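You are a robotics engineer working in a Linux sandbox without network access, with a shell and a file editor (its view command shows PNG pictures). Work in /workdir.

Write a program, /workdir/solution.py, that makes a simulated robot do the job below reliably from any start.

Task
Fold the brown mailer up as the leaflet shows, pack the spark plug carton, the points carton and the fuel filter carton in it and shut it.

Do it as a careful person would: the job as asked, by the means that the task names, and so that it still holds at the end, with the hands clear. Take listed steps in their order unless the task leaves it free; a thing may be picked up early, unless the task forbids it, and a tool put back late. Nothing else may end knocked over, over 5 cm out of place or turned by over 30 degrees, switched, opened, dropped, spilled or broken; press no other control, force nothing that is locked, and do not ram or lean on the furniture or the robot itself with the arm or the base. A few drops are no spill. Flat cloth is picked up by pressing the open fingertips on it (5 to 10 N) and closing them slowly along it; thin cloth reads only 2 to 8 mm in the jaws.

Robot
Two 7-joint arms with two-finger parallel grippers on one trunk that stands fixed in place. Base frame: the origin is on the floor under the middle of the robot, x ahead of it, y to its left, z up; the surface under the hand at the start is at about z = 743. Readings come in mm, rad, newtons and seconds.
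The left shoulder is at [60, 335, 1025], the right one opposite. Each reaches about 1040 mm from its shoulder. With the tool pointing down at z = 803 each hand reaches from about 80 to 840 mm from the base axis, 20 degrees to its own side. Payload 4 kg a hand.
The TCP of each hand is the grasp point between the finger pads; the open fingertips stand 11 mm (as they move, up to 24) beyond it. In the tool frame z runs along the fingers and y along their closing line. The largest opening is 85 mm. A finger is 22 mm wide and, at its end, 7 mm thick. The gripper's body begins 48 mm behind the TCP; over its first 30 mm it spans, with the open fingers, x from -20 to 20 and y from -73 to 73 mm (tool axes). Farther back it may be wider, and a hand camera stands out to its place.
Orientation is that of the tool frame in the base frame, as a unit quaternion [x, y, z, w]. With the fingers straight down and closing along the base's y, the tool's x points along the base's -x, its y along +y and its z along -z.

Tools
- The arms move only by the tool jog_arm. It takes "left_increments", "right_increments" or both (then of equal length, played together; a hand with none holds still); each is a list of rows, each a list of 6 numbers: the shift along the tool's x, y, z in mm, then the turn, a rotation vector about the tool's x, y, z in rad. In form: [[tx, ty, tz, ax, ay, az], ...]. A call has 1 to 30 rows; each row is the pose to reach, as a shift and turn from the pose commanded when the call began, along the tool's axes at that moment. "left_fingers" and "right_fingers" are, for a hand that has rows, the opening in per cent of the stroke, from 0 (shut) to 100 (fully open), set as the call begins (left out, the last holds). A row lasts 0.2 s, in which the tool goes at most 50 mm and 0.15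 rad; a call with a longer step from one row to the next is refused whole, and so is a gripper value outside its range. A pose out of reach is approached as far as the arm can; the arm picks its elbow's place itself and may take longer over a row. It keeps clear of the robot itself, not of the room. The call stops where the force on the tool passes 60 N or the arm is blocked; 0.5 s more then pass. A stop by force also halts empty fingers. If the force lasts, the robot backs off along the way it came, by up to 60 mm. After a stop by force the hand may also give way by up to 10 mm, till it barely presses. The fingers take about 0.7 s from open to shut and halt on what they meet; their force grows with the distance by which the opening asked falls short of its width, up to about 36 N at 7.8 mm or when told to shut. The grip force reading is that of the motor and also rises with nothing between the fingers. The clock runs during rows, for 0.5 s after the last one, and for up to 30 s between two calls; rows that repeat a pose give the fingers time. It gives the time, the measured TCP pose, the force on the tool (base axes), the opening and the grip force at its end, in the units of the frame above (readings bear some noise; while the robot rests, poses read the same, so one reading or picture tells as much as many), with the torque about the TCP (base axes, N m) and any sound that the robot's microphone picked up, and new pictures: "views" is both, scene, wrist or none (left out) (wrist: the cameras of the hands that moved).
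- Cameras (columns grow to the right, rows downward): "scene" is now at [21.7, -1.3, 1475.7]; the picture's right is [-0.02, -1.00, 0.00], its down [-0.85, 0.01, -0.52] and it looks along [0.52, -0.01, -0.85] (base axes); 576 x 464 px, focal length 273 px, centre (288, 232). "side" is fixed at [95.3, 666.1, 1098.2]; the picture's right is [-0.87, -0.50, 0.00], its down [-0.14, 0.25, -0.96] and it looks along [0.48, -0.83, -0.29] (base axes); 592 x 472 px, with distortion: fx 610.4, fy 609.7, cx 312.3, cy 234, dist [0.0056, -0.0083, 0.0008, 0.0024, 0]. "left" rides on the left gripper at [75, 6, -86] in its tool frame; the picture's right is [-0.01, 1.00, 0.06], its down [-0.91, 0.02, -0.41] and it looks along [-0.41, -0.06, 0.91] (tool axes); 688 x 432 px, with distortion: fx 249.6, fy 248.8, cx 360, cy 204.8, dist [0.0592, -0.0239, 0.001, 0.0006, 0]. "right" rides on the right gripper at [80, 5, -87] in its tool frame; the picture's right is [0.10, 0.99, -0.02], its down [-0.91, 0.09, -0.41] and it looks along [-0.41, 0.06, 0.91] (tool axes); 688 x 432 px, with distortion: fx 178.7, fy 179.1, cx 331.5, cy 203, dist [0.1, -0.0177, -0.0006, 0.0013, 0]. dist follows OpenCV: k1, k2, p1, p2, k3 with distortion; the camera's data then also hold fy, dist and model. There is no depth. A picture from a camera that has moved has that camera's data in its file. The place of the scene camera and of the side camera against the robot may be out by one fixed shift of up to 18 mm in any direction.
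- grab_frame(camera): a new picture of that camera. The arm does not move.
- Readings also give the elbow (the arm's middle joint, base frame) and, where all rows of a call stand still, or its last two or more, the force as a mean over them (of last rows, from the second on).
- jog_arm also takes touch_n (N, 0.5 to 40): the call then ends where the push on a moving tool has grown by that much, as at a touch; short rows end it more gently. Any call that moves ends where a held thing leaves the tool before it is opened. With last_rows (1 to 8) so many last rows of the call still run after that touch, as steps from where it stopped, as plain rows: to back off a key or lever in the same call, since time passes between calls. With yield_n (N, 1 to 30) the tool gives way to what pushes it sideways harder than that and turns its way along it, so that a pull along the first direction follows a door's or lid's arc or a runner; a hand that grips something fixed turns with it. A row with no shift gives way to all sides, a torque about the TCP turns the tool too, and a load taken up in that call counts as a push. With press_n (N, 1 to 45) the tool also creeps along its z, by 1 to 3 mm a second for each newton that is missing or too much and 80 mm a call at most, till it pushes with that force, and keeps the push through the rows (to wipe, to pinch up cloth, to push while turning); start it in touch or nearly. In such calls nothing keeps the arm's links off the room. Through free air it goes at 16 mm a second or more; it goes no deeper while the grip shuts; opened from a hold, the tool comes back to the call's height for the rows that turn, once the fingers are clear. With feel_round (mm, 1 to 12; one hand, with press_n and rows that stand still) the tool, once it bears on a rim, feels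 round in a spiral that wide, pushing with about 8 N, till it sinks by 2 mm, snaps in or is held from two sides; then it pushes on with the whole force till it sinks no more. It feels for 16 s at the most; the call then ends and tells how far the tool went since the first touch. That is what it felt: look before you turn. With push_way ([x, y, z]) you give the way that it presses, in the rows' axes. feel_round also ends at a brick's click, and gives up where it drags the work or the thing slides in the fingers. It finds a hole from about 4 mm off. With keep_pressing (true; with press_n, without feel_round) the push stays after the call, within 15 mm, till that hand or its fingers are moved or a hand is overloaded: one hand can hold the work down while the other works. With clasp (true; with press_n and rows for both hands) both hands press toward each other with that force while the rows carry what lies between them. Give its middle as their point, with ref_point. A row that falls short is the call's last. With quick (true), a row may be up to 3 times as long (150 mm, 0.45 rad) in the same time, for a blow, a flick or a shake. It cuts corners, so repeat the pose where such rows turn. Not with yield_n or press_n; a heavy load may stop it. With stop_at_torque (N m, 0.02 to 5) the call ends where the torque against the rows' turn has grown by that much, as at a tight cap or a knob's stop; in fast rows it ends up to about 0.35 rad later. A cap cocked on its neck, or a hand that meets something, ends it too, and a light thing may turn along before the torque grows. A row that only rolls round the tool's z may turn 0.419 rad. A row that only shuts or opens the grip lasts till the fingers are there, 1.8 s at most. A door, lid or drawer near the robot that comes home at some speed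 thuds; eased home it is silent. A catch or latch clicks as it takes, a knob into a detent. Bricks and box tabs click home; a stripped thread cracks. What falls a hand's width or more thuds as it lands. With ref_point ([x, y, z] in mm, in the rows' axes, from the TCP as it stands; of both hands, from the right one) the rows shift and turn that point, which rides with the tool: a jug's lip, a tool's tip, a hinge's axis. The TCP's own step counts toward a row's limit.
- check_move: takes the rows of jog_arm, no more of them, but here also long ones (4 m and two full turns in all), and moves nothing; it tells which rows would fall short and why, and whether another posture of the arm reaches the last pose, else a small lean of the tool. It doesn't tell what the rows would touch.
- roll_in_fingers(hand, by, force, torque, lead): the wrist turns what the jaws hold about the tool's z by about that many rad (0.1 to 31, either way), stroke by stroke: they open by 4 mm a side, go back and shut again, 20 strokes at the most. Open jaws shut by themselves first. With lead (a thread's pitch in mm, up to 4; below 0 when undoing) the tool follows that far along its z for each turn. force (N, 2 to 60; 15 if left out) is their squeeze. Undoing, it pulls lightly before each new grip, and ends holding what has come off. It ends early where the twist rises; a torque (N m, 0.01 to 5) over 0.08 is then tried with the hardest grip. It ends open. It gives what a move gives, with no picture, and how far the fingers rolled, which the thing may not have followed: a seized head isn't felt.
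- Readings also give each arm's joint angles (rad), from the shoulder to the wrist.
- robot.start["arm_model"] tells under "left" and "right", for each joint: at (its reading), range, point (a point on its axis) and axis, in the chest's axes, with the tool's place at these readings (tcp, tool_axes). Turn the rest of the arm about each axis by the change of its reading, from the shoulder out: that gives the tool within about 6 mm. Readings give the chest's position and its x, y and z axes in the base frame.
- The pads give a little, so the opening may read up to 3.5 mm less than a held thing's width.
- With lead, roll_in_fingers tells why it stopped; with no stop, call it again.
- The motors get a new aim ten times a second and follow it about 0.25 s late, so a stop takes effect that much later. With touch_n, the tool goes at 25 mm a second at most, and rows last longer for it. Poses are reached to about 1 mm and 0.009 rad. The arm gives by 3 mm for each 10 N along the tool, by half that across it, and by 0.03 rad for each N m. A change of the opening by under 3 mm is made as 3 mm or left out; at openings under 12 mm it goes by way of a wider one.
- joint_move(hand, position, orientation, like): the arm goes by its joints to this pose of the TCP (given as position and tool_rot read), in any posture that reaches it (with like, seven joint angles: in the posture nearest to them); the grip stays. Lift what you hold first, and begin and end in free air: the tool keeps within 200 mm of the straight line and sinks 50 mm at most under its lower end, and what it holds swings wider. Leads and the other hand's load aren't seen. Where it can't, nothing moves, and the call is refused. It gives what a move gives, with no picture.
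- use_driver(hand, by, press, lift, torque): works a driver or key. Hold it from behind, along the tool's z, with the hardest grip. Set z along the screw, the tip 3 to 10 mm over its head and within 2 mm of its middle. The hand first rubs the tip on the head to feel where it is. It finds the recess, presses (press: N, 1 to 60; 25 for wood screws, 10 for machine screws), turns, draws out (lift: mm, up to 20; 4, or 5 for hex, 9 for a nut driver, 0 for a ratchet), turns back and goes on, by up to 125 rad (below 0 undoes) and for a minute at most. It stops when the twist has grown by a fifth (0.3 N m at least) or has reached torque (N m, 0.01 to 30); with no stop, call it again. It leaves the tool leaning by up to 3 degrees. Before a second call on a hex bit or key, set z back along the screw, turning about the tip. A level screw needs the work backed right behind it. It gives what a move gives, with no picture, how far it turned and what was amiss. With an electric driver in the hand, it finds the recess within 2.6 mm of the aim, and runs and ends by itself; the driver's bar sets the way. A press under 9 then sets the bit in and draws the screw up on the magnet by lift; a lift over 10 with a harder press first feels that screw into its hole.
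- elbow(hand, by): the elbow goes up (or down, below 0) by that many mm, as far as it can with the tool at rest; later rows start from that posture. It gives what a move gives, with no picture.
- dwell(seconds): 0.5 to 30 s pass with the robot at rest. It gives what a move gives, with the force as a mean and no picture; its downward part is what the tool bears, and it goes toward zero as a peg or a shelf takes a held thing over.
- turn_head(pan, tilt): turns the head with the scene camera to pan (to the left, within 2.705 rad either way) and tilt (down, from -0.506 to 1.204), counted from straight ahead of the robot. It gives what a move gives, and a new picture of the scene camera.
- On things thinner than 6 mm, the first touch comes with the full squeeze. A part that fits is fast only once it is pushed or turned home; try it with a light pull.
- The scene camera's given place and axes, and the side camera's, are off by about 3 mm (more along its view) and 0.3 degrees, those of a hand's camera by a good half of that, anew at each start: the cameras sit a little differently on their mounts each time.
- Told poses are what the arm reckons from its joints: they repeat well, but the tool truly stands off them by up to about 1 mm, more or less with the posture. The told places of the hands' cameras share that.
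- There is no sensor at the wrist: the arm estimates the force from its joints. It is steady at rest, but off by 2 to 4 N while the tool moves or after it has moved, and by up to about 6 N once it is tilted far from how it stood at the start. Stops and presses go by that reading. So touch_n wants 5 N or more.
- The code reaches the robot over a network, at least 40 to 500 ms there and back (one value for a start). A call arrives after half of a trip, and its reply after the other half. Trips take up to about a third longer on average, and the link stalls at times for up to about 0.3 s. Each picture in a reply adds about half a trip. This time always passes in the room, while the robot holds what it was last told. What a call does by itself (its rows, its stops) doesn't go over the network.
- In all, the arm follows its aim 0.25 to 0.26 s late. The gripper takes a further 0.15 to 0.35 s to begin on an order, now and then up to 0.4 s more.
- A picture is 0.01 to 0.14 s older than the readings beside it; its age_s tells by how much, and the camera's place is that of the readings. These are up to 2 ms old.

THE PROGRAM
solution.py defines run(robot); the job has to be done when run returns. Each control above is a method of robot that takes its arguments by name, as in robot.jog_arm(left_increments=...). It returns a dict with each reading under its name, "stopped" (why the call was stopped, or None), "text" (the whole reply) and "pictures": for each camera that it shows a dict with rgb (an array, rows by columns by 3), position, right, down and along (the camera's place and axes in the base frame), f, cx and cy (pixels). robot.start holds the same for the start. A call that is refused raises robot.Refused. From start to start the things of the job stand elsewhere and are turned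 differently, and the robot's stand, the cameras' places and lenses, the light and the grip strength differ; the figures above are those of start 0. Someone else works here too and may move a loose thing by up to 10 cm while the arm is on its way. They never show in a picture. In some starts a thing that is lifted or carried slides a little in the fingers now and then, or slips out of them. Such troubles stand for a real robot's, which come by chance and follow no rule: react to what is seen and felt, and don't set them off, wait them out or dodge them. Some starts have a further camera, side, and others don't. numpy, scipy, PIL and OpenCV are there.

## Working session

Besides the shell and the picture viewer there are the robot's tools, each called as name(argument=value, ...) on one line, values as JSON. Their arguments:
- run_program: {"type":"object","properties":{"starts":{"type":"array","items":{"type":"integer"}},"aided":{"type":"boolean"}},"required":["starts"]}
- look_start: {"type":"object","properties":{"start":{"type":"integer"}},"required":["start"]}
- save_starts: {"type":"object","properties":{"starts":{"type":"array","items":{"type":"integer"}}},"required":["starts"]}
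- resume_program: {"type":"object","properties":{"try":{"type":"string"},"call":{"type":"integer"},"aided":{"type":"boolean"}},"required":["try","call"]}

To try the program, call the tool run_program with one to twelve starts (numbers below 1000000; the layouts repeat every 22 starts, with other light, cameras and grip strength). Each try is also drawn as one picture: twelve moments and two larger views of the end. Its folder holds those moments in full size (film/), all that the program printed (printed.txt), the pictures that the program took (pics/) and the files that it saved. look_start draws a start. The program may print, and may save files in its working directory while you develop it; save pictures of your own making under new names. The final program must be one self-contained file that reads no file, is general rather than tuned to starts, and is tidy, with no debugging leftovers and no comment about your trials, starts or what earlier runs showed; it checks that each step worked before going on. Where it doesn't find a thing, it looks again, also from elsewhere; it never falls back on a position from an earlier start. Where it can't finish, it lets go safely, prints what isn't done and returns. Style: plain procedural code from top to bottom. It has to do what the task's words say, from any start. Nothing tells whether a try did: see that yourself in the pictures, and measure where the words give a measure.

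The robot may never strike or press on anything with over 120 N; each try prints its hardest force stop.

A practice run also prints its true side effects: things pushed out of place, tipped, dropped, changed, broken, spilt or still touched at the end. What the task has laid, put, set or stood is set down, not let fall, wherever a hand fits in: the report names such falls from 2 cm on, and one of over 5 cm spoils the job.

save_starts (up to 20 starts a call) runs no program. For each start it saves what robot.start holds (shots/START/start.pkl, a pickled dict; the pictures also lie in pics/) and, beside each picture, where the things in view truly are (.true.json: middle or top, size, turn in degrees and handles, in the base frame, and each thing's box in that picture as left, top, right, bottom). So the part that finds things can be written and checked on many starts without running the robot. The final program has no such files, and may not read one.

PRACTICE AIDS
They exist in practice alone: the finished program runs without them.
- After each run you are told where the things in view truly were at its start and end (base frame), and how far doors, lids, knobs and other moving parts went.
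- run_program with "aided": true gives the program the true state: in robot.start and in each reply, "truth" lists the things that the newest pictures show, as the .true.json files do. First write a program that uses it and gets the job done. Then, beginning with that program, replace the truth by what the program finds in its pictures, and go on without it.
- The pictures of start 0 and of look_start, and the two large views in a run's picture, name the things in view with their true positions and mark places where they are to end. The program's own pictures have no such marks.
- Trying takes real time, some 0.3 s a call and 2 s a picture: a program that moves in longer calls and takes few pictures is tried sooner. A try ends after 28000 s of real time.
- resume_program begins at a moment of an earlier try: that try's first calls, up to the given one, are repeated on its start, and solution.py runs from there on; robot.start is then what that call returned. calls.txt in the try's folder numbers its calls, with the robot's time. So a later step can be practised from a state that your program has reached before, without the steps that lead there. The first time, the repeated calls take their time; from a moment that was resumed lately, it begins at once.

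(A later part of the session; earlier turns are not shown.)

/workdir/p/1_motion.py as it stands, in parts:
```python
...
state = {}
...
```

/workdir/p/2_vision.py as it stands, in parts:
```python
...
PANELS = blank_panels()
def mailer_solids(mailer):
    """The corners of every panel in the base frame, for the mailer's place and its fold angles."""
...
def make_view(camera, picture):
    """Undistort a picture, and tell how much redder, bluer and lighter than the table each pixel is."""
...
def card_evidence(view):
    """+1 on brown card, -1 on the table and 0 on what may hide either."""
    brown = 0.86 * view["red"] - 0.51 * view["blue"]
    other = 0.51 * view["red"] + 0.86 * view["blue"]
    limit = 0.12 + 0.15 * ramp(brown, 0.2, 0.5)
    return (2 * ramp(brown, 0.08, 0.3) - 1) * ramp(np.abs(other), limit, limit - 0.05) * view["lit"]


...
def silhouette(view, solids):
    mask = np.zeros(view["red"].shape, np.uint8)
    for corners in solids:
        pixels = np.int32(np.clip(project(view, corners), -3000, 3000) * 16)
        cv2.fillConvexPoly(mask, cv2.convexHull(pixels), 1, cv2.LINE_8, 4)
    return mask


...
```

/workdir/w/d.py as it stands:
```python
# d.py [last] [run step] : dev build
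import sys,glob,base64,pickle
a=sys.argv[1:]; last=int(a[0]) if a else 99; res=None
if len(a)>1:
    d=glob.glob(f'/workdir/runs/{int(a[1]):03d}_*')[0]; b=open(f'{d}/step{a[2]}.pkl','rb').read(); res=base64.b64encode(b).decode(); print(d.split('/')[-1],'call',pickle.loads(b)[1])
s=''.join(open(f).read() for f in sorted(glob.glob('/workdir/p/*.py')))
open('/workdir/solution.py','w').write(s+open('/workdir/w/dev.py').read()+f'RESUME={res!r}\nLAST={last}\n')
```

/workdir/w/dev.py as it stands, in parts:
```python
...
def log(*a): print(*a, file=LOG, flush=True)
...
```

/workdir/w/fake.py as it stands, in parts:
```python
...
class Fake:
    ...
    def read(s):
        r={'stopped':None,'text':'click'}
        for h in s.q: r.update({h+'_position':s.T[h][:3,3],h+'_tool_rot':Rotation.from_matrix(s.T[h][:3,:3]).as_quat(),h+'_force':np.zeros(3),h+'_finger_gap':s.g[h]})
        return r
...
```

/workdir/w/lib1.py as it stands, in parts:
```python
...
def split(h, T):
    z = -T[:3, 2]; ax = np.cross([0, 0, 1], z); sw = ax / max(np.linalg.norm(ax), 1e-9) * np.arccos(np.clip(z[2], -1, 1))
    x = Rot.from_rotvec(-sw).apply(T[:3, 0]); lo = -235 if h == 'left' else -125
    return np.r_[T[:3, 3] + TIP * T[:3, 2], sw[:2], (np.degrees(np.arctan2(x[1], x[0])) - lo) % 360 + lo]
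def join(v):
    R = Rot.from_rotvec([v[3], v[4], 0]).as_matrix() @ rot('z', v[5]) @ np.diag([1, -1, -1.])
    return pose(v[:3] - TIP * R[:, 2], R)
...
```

```bash
cd /workdir && cat > w/g.sh <<'P'
# g.sh run start step : log of that step
awk "/^-----/{p=(\$2==$3)} p" /workdir/runs/$(printf %03d $1)_start$2/log.txt
P
sed -i 's|glob.glob(f./workdir/runs/{int(a\[1\]):03d}_\*.)\[0\]|f"/workdir/runs/{int(a[1]):03d}_start{a[2]}"|; s|step{a\[2\]}|step{a[3]}|' w/d.py
sh w/g.sh 55 0 0 | cut -c1-170| awk 'NR<=32 || NR>52'; sh w/g.sh 55 0 1
```

```text
----- 0 lay the blank ready
1 take_post:461 l(-241,72,230) F(-1,1,0) g85/0 r(309,58,274) F(0,0,0) g85/0 EL-435  
2 take_post:461 l(-241,72,230) F(-1,1,0) g85/0 r(252,158,230) F(1,1,0) g85/0  
3 survey:476 l(-241,71,231) F(-3,1,0) r(252,158,230) F(2,1,1)  
   fit err(-0.5,0.0,-2.5,-0.4) 
7 hover_ove:582 l(-242,65,230) F(-1,1,2) r(249,164,230) F(1,0,0)  
8 hover_ove:583 r(370,196,117) F(0,0,0) g85/0  
   carton points err(1.0,-1.0,-0.8) size 58.2,42.6 / [59.0, 43.0, 24.0]
10 hover_ove:583 r(381,201,63) F(1,0,0) g85/0  
   carton points err(1.0,-1.0,0.0) size 58.6,43.0 / [59.0, 43.0, 24.0]
12 pick_cart:631 r(373,246,34) F(0,0,1) g63/0  
13 pick_cart:633 r(373,245,7) F(2,0,1) g63/0  
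14 pick_cart:635 r(373,245,7) F(2,0,1) g42/7  
15 pick_cart:635 r(373,245,7) F(2,1,1) g42/21  
16 pick_cart:638 r(373,244,19) F(0,0,-1) g42/22  p[614,-399,766,-70,0]
17 park_cart:715 r(375,251,18) F(2,1,-1) g42/21  p[619,-403,766,-70,0]
18 set_down:648 r(375,250,7) F(0,0,2) g42/22 stopped in row 4 (right hand): TOUCH p[619,-402,755,-70,0]
19 set_down:649 r(375,250,7) F(1,-1,1) g51/0  
20 park_cart:720 r(375,250,128) F(1,-1,0) g51/0  
21 hover_ove:582 l(-242,65,230) F(-2,1,0) r(248,163,231) F(2,1,0) g51/0  
22 hover_ove:583 l(-235,78,117) F(-1,0,1) g85/0  
   carton fuel filter err(-0.5,0.5,0.0) size 66.4,35.6 / [67.0, 33.0, 24.0]
24 hover_ove:583 l(-252,70,63) F(-2,1,1) g85/0  
   carton fuel filter err(-1.0,0.5,0.0) size 67.2,35.2 / [67.0, 33.0, 24.0]
26 pick_cart:631 l(-261,115,34) F(-2,1,0) g55/0  
27 pick_cart:633 l(-260,114,7) F(-1,2,1) g55/0  
28 pick_cart:635 l(-260,114,7) F(-1,2,1) g33/2  f[611,245,755,-86,0]
29 pick_cart:635 l(-260,114,8) F(-1,2,1) g33/17  
30 pick_cart:638 l(-259,113,20) F(-1,2,-2) g33/18  f[611,245,767,-86,0]
31 park_cart:715 l(-371,104,20) F(-2,1,2) g33/18  f[624,355,767,-86,0]
32 set_down:648 l(-371,103,8) F(-2,1,2) g33/18  f[623,356,755,-86,0]
33 set_down:649 l(-370,103,6) F(-1,2,0) g42/0  
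56 slide_str:765 l(-61,-85,3) F(-4,-2,14) r(55,170,3) F(3,-2,6)  
57 slide_str:766 l(-115,106,3) F(-5,-5,9) r(134,-18,3) F(2,2,9)  [493,33,744,-176,0]
58 slide_str:767 l(-114,106,3) F(-3,-1,0) r(134,-18,3) F(1,0,1)  
59 slide_str:768 l(-114,106,73) F(-1,2,-2) r(132,-18,73) F(1,-1,-1)  
60 survey:476 l(-242,65,230) F(-2,1,1) r(248,164,230) F(1,1,-1)  
   fit err(-1.0,-0.5,-0.3,0.0) 
64 slide_str:758 l(59,-85,69) F(-1,0,-1) r(-55,169,69) F(0,2,0)  
65 slide_str:759 l(59,-85,15) F(-1,-1,0) r(-56,170,17) F(1,1,-1)  
66 slide_str:761 l(60,-86,3) F(-1,-1,2) r(-56,170,4) F(0,1,0) stopped in row 6 (left hand): TOUCH 
67 slide_str:765 l(60,-85,3) F(0,-4,13) r(-55,170,2) F(2,2,7)  
68 slide_str:766 l(-55,-87,3) F(5,-4,10) r(70,161,3) F(-4,3,8)  [513,28,744,150,0]
69 slide_str:767 l(-55,-87,3) F(1,-2,1) r(71,161,3) F(0,1,0)  
70 slide_str:768 l(-55,-86,72) F(-1,-1,-2) r(71,161,73) F(0,1,0)  
71 survey:476 l(-82,-199,230) F(-1,0,0) r(-46,300,230) F(0,1,0)  
   fit err(-1.0,0.0,0.2,0.4) 
75 slide_str:758 l(125,-31,69) F(-1,-1,1) r(-115,84,70) F(1,1,0)  
76 slide_str:759 l(125,-32,15) F(0,-1,0) r(-115,85,16) F(-1,1,0)  
77 slide_str:761 l(125,-31,2) F(0,0,3) r(-115,85,2) F(0,0,0) stopped in row 7 (left hand): TOUCH 
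78 slide_str:765 l(124,-31,3) F(2,-2,12) r(-115,85,3) F(0,2,8)  
79 slide_str:766 l(1,-102,3) F(5,-1,10) r(-19,162,3) F(-6,1,8)  [528,0,744,99,0]
80 slide_str:767 l(0,-102,3) F(2,-1,1) r(-19,163,3) F(-1,1,0)  
81 slide_str:768 l(-1,-102,73) F(-1,-2,-1) r(-19,163,72) F(-1,0,0)  
82 survey:476 l(61,-206,230) F(-1,-2,1) r(-186,230,229) F(-1,1,0)  
   fit err(-0.5,-2.0,-0.4,-0.6) 
86 slide_str:758 l(126,30,69) F(0,-2,1) r(-115,85,71) F(-1,0,-1)  
87 slide_str:759 l(126,29,16) F(0,-2,-1) r(-115,84,17) F(-1,1,0)  
88 slide_str:761 l(125,30,3) F(1,0,2) r(-115,85,3) F(-1,1,0) stopped in row 6 (left hand): TOUCH 
89 slide_str:765 l(125,30,3) F(2,-1,11) r(-115,85,3) F(-2,3,8)  
90 slide_str:766 l(122,12,3) F(1,4,9) r(-108,96,3) F(-4,-3,6)  [531,-4,744,92,0]
91 slide_str:767 l(122,12,3) F(1,-1,0) r(-107,97,3) F(-1,0,1)  
92 slide_str:768 l(122,13,73) F(0,-1,-2) r(-106,96,74) F(0,0,-1)  
93 survey:476 l(233,-66,230) F(0,-1,0) r(-262,6,231) F(-1,0,1)  
   fit err(-0.5,0.0,-0.1,0.4) 
97 watch_mai:506 l(190,19,148) F(2,-1,0) r(-189,21,149) F(-3,0,1)  
   fit err(0.0,-0.5,-0.1,0.6) 
## 0@0 lay the blank re rEL435 err(0.0,-0.5,-0.1,0.6)  
----- 1 fold the front wall
100 hold_down:791 l(0,35,21) F(1,0,1)  
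101 hold_down:793 l(0,35,8) F(6,3,22)  
102 press:202 l(0,35,8) F(4,8,36)  
103 press:202 l(0,35,8) F(2,7,37)  
104 fold_fron:821 r(-22,-132,21) F(-1,1,0)  
105 fold_fron:823 r(-21,-132,0) F(0,1,0)  
106 fold_fron:824 r(-22,-125,5) F(0,-16,0)  front=4
107 fold_fron:825 r(-22,-21,27) F(-1,1,0)  front=0
108 fold_fron:826 r(-22,-20,9) F(-3,1,6)  
109 fold_fron:827 l(0,35,8) F(2,6,36) r(-22,-20,9) F(-3,1,5)  
110 fold_fron:828 r(-90,-37,100) F(-2,0,0)  
111 let_go:800 l(0,35,18) F(0,-2,-1)  
112 let_go:801 l(0,36,108) F(0,-1,0)  
113 watch_mai:506 l(191,20,150) F(0,-1,0) r(-190,19,149) F(-2,0,0)  
   fit err(0.0,-0.5,-0.1,0.4) front=36/0 Rfe=-12/0 Lfe=-9/0
## 1@99 front wall err(0.0,-0.5,-0.1,0.4) front=36/0 Rfe=-12/0 Lfe=-9/0 FAILED the front wall doesn't stay folded
```

```bash
cd /workdir && ls runs/055_start4/pics | sed -n '40,60p' | tr '\n' ' '; cat > w/off.py <<'P'
import pickle,sys,time,glob,json
exec(''.join(open(f).read() for f in sorted(glob.glob('/workdir/p/*.py'))))
def key(k): return k if isinstance(k, str) else 'RL'[k[1] < 0] + {'front ear': 'fe', 'back ear': 'be'}.get(k[0], k[0])
def load(f):
    p=json.load(open(f[:-4]+'.json')); p['rgb']=cv2.imread(f)[:,:,::-1]; return p
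def pics(d,n):
    """the last left and right pictures taken up to call n"""
    calls=[l.split() for l in open(d+'/calls.txt') if l[0].isdigit()]; k=sum(c[-1]=='grab_frame' and int(c[0])<=n for c in calls)
    F=[f for f in sorted(glob.glob(d+'/pics/*.png')) if not f.split('/')[-1].startswith('000')]
    k-=sum(c[-1]=='grab_frame' for c in calls)-len(F)
    return [[f for f in F[:k] if f.endswith(c+'.png')][-1] for c in ('left','right')]
def case(d,i):
    n,before,folds,after,T,tc=pickle.load(open(d+'/fits.pkl','rb'))[i]
    state.update({'mailer':dict(before),'table colour':tc,'height felt':True})
    F=pics(d,n); V=[make_view(c,load(f)) for c,f in zip(('left','right'),F)]
    for v,f in zip(V,F):
        p=load(f); v['bgr']=cv2.undistort(cv2.imread(f),np.array([[p['f'],0,p['cx']],[0,p['fy'],p['cy']],[0,0,1]]),np.array(p['dist']))
    t=T['brown mailer']; true={'x':t['centre'][0],'y':t['centre'][1],'z':after['z'],'yaw':t['yaw'],**{k:T[key(k)]['now'] if key(k) in T else after.get(k,0) for k in PANELS if k!='floor'}}
    return V,folds,after,true
def show(V,m,ev=None):
    rows=[]
    for v in V:
        e=card_evidence(v); a=v['bgr'].copy(); b=np.dstack([e*0,np.clip(-e,0,1)*160,np.clip(e,0,1)*220]).astype(np.uint8)
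        c,_=cv2.findContours(silhouette(v,mailer_solids(m)),cv2.RETR_LIST,cv2.CHAIN_APPROX_NONE); cv2.drawContours(b,c,-1,(255,255,255),1)
        rows.append(np.vstack([a,b]))
    return np.hstack(rows)
if __name__=='__main__': exec(sys.argv[1])
P
python w/off.py "
d='runs/055_start4'; print([(i,f[0],len(f[2])) for i,f in enumerate(pickle.load(open(d+'/fits.pkl','rb')))])
I=[]
for i in (-8,-5):
    V,f,a,t=case(d,i); I.append(show(V,t))
cv2.imwrite('w/a.png',np.vstack(I))"
```

```text
073_scene.png 075_left.json 075_left.png 076_right.json 076_right.png 096_left.json 096_left.png 097_right.json 097_right.png 131_left.json 131_left.png 132_right.json 132_right.png 153_left.json 153_left.png 154_right.json 154_right.png 156_left.json 156_left.png 157_right.json 157_right.png [(0, 6, 0), (1, 38, 0), (2, 49, 0), (3, 60, 0), (4, 63, 0), (5, 79, 3), (6, 107, 5), (7, 125, 3), (8, 129, 3), (9, 132, 3), (10, 149, 3), (11, 153, 3), (12, 156, 3), (13, 195, 2), (14, 238, 2), (15, 264, 2), (16, 290, 2), (17, 309, 2), (18, 313, 2), (19, 316, 2), (20, 343, 1)]
```

View /workdir/w/a.png

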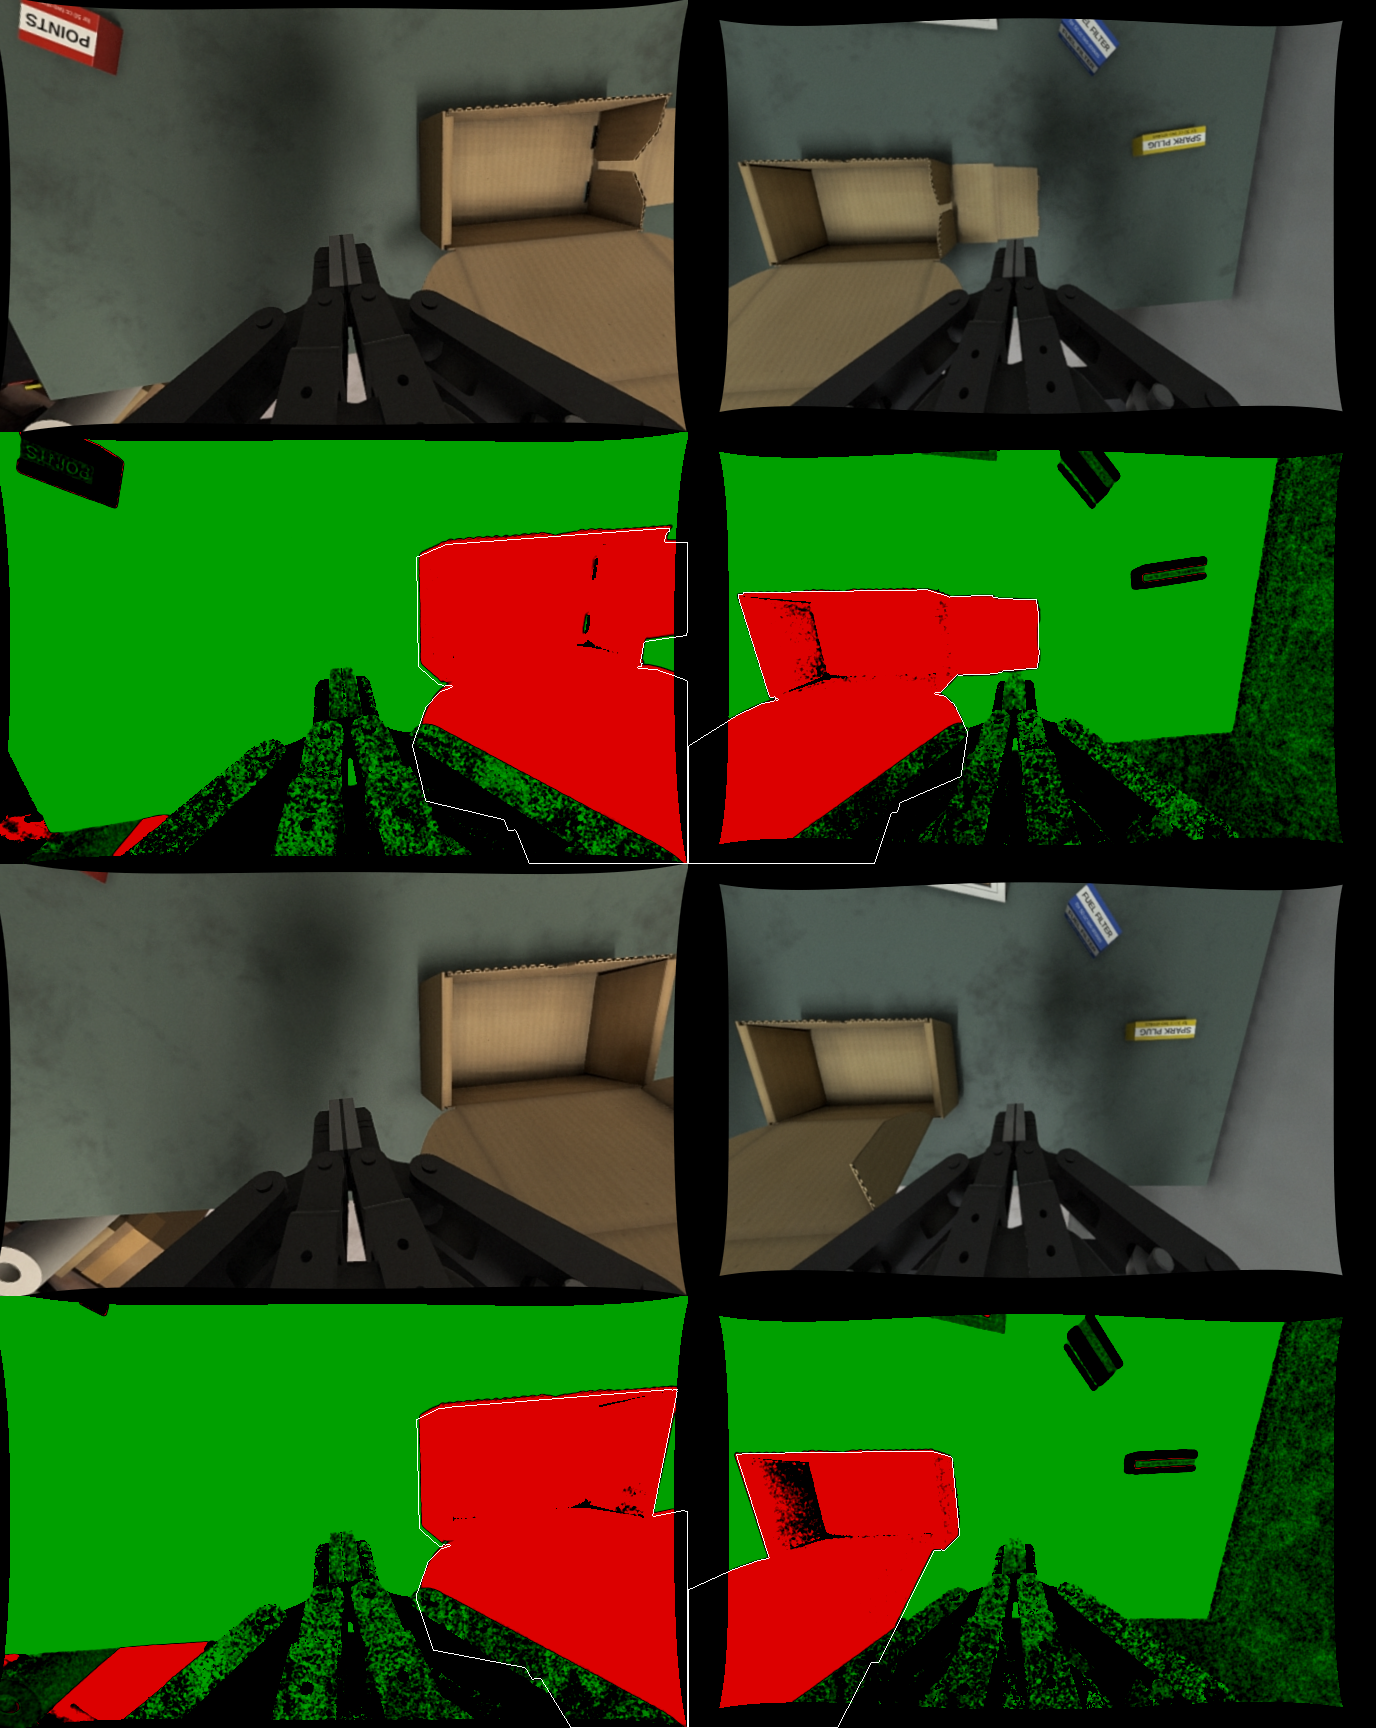

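```bash
cd /workdir && wc -l p/*.py && cat p/1_motion.py
```

```text
  208 p/1_motion.py
  245 p/2_vision.py
  331 p/3_find.py
  374 p/4_fold.py
 1158 total
"""Fold the brown mailer, pack the three cartons in it and shut it.

The flat blank is first slid in front of the robot, its lid toward the robot. Then one hand holds
it down while the other folds. Lengths are in mm, angles in degrees and forces in N.

Most poses are given in the mailer's own frame: the origin lies on the table under the middle of
its floor, Y points to the lid, Z up, and X to the side of the left hand. "side" is +1 for the
left hand and that end of the mailer, -1 for the right hand and the other end.
"""
import cv2
import numpy as np
from scipy.spatial.transform import Rotation

HAND = {1: "left", -1: "right"}
FINGERS_DOWN = np.array([[0.0, -1, 0], [-1, 0, 0], [0, 0, -1]])
COMPLIANCE = np.array([0.65, 0.65, 0.55])  # mm for each N
FULL_GAP = 85.0

# What the program knows: the robot, its last readings, the commanded poses and all it has found.
state = {}


# ---------------------------------------------------------------- geometry

def cos_sin(angle):
    return np.cos(np.radians(angle)), np.sin(np.radians(angle))


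def wrap(angle):
    return (angle + 180) % 360 - 180


def rotation(axis, angle):
    c, s = cos_sin(angle)
    i, j = {"x": (1, 2), "y": (2, 0), "z": (0, 1)}[axis]
    matrix = np.eye(3)
    matrix[i, i], matrix[i, j], matrix[j, i], matrix[j, j] = c, -s, s, c
    return matrix


def pose(position, matrix=np.eye(3)):
    result = np.eye(4)
    result[:3, :3], result[:3, 3] = matrix, position
    return result


def transform(frame, points):
    return np.asarray(points, float) @ frame[:3, :3].T + frame[:3, 3]


def local(frame, points):
    return (np.asarray(points, float) - frame[:3, 3]) @ frame[:3, :3]


def on_table(x, y, yaw):
    return pose((x, y, state["mailer"]["z"]), rotation("z", yaw))


def mailer_frame():
    return on_table(state["mailer"]["x"], state["mailer"]["y"], state["mailer"]["yaw"])


def tip_length(gap):
    """How far the fingertips stand beyond the TCP."""
    return float(np.interp(gap, [0, 20, 43, 65, 85], [24, 24, 22.3, 17.8, 11]))


def tip(x, y, z, lean_x=0, lean_y=0, spin=0, gap=0, edge=(0, 0), frame=None):
    """The TCP pose that puts the fingertips at x, y, z of the mailer's frame (or of another).

    The hand leans toward +X and +Y by lean_x and lean_y. With no spin the fingers close along X
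    and the camera is on the -Y side. edge is the point of the tips that is meant, in tool x, y.
    """
    frame = mailer_frame() if frame is None else frame
    matrix = rotation("x", -lean_y) @ rotation("y", lean_x) @ rotation("z", spin) @ FINGERS_DOWN
    return frame @ pose((x, y, z), matrix) @ pose((-edge[0], -edge[1], -tip_length(gap)))


def tip_over(x, y, height, heading=0, gap=0, lean_back=0):
    """The same over a point of the base frame; at heading 0 the camera is on the far side."""
    return tip(0, 0, height, 0, lean_back, heading, gap, frame=on_table(x, y, 90))


def shifted(target, x=0, y=0, z=0):
    return pose(mailer_frame()[:3, :3] @ [x, y, z]) @ target


# ---------------------------------------------------------------- moving the hands

def reading(side, name):
    return state["readings"][HAND[side] + "_" + name]


def measured(side):
    return pose(reading(side, "position"), Rotation.from_quat(reading(side, "tool_rot")).as_matrix())


def measured_tip(side):
    return local(mailer_frame(), transform(measured(side), (0, 0, tip_length(0))))


def felt_force(side):
    return mailer_frame()[:3, :3].T @ reading(side, "force")


def take_up_error(*sides):
    """In free air: count further moves from where the hands truly are."""
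    for side in sides:
        state["aim"][side] = measured(side)


def increment(start, end):
    change = np.linalg.inv(start) @ end
    return np.r_[change[:3, 3], Rotation.from_matrix(change[:3, :3]).as_rotvec()]


def split_pose(side, target):
    """Fingertip, lean and heading; the heading is unwrapped into the range of that wrist."""
    back = -target[:3, 2]
    axis = np.cross([0, 0, 1], back)
    lean = axis / max(np.linalg.norm(axis), 1e-9) * np.arccos(np.clip(back[2], -1, 1))
    camera = Rotation.from_rotvec(-lean).apply(target[:3, 0])
    heading = wrap(np.degrees(np.arctan2(camera[1], camera[0])) + 15 * side) - 15 * side
    return np.r_[target[:3, 3] - tip_length(0) * back, lean[:2], heading]


def join_pose(parts):
    lean = Rotation.from_rotvec([parts[3], parts[4], 0]).as_matrix()
    matrix = lean @ rotation("z", parts[5]) @ np.diag([1.0, -1, -1])
    return pose(parts[:3] - tip_length(0) * matrix[:, 2], matrix)


def poses_between(side, start, end, count):
    return [join_pose(parts) for parts in np.linspace(split_pose(side, start), split_pose(side, end), count + 1)]


def rows_needed(side, start, end, step):
    poses = poses_between(side, start, end, 6)
    changes = np.array([increment(a, b) for a, b in zip(poses, poses[1:])])
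    shift, turn = np.linalg.norm(changes[:, :3], axis=1).max(), np.linalg.norm(changes[:, 3:], axis=1).max()
    return int(6 * max(shift / step, turn / 0.14)) + 1


def move_hands(paths, step=40, gap=None, touch=None):
    """Move hands together through their lists of poses, by step mm a row. Tells if a touch ended it."""
    rows = {side: [state["aim"][side]] for side in paths}
    for targets in zip(*paths.values()):
        count = max(rows_needed(side, rows[side][-1], target, step) for side, target in zip(paths, targets))
        for side, target in zip(paths, targets):
            rows[side] += poses_between(side, rows[side][-1], target, count)[1:]
    done, total, halts = 1, max(map(len, rows.values())), 0
    while done < total:
        orders = {} if touch is None else {"touch_n": touch}
        for side in paths:
            batch = rows[side][done:done + 30]
            orders[HAND[side] + "_increments"] = [increment(state["aim"][side], row).tolist() for row in batch]
            if gap is not None:
                orders[HAND[side] + "_fingers"] = float(np.clip(100 * gap / FULL_GAP, 0, 100))
        reply = state["readings"] = state["robot"].jog_arm(**orders)
        if not reply["stopped"] and "out of reach" not in reply["text"]:
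            done = min(done + 30, total)
            state["aim"].update({side: rows[side][done - 1] for side in paths})
            continue
        # A stop slackens both hands, so one that holds the mailer down has to press again.
        take_up_error(*(HAND if reply["stopped"] else paths))
        let_go = "left the tool" in reply["text"] and halts < 5
        if not let_go and "as much as was asked" not in reply["text"]:
            raise RuntimeError("a move fell short: " + (reply["stopped"] or "out of reach"))
        for side in set(state["holding"]) - set(paths):
            press(side, state["holding"][side])
        if not let_go:
            return True
        halts += 1
        done += int(reply["text"].split("stopped in row ")[1].split()[0].strip(":")) - 1
    return False


def move(side, *targets, step=40, gap=None, touch=None):
    return move_hands({side: targets}, step, gap, touch)


def set_gap(side, gap):
    move(side, *[state["aim"][side]] * 3, gap=gap)


def squeeze(side, target, until):
    """Shut the fingers, again and again while card gives way in them. Tells if they got that far."""
    for _ in range(5):
        move(side, target, target, gap=0)
        if reading(side, "finger_gap") < until:
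            return True
    return False


def press(side, force, rounds=3, longest=25):
    """Shift the hand's aim till it feels that force."""
    for _ in range(rounds):
        excess = felt_force(side) - force
        if np.abs(excess).max() < 2.5:
            return
        change = excess * COMPLIANCE
        move(side, shifted(state["aim"][side], *change * min(1, longest / np.linalg.norm(change))), step=6)


def wait(seconds):
    state["readings"] = state["robot"].dwell(seconds=seconds)
```

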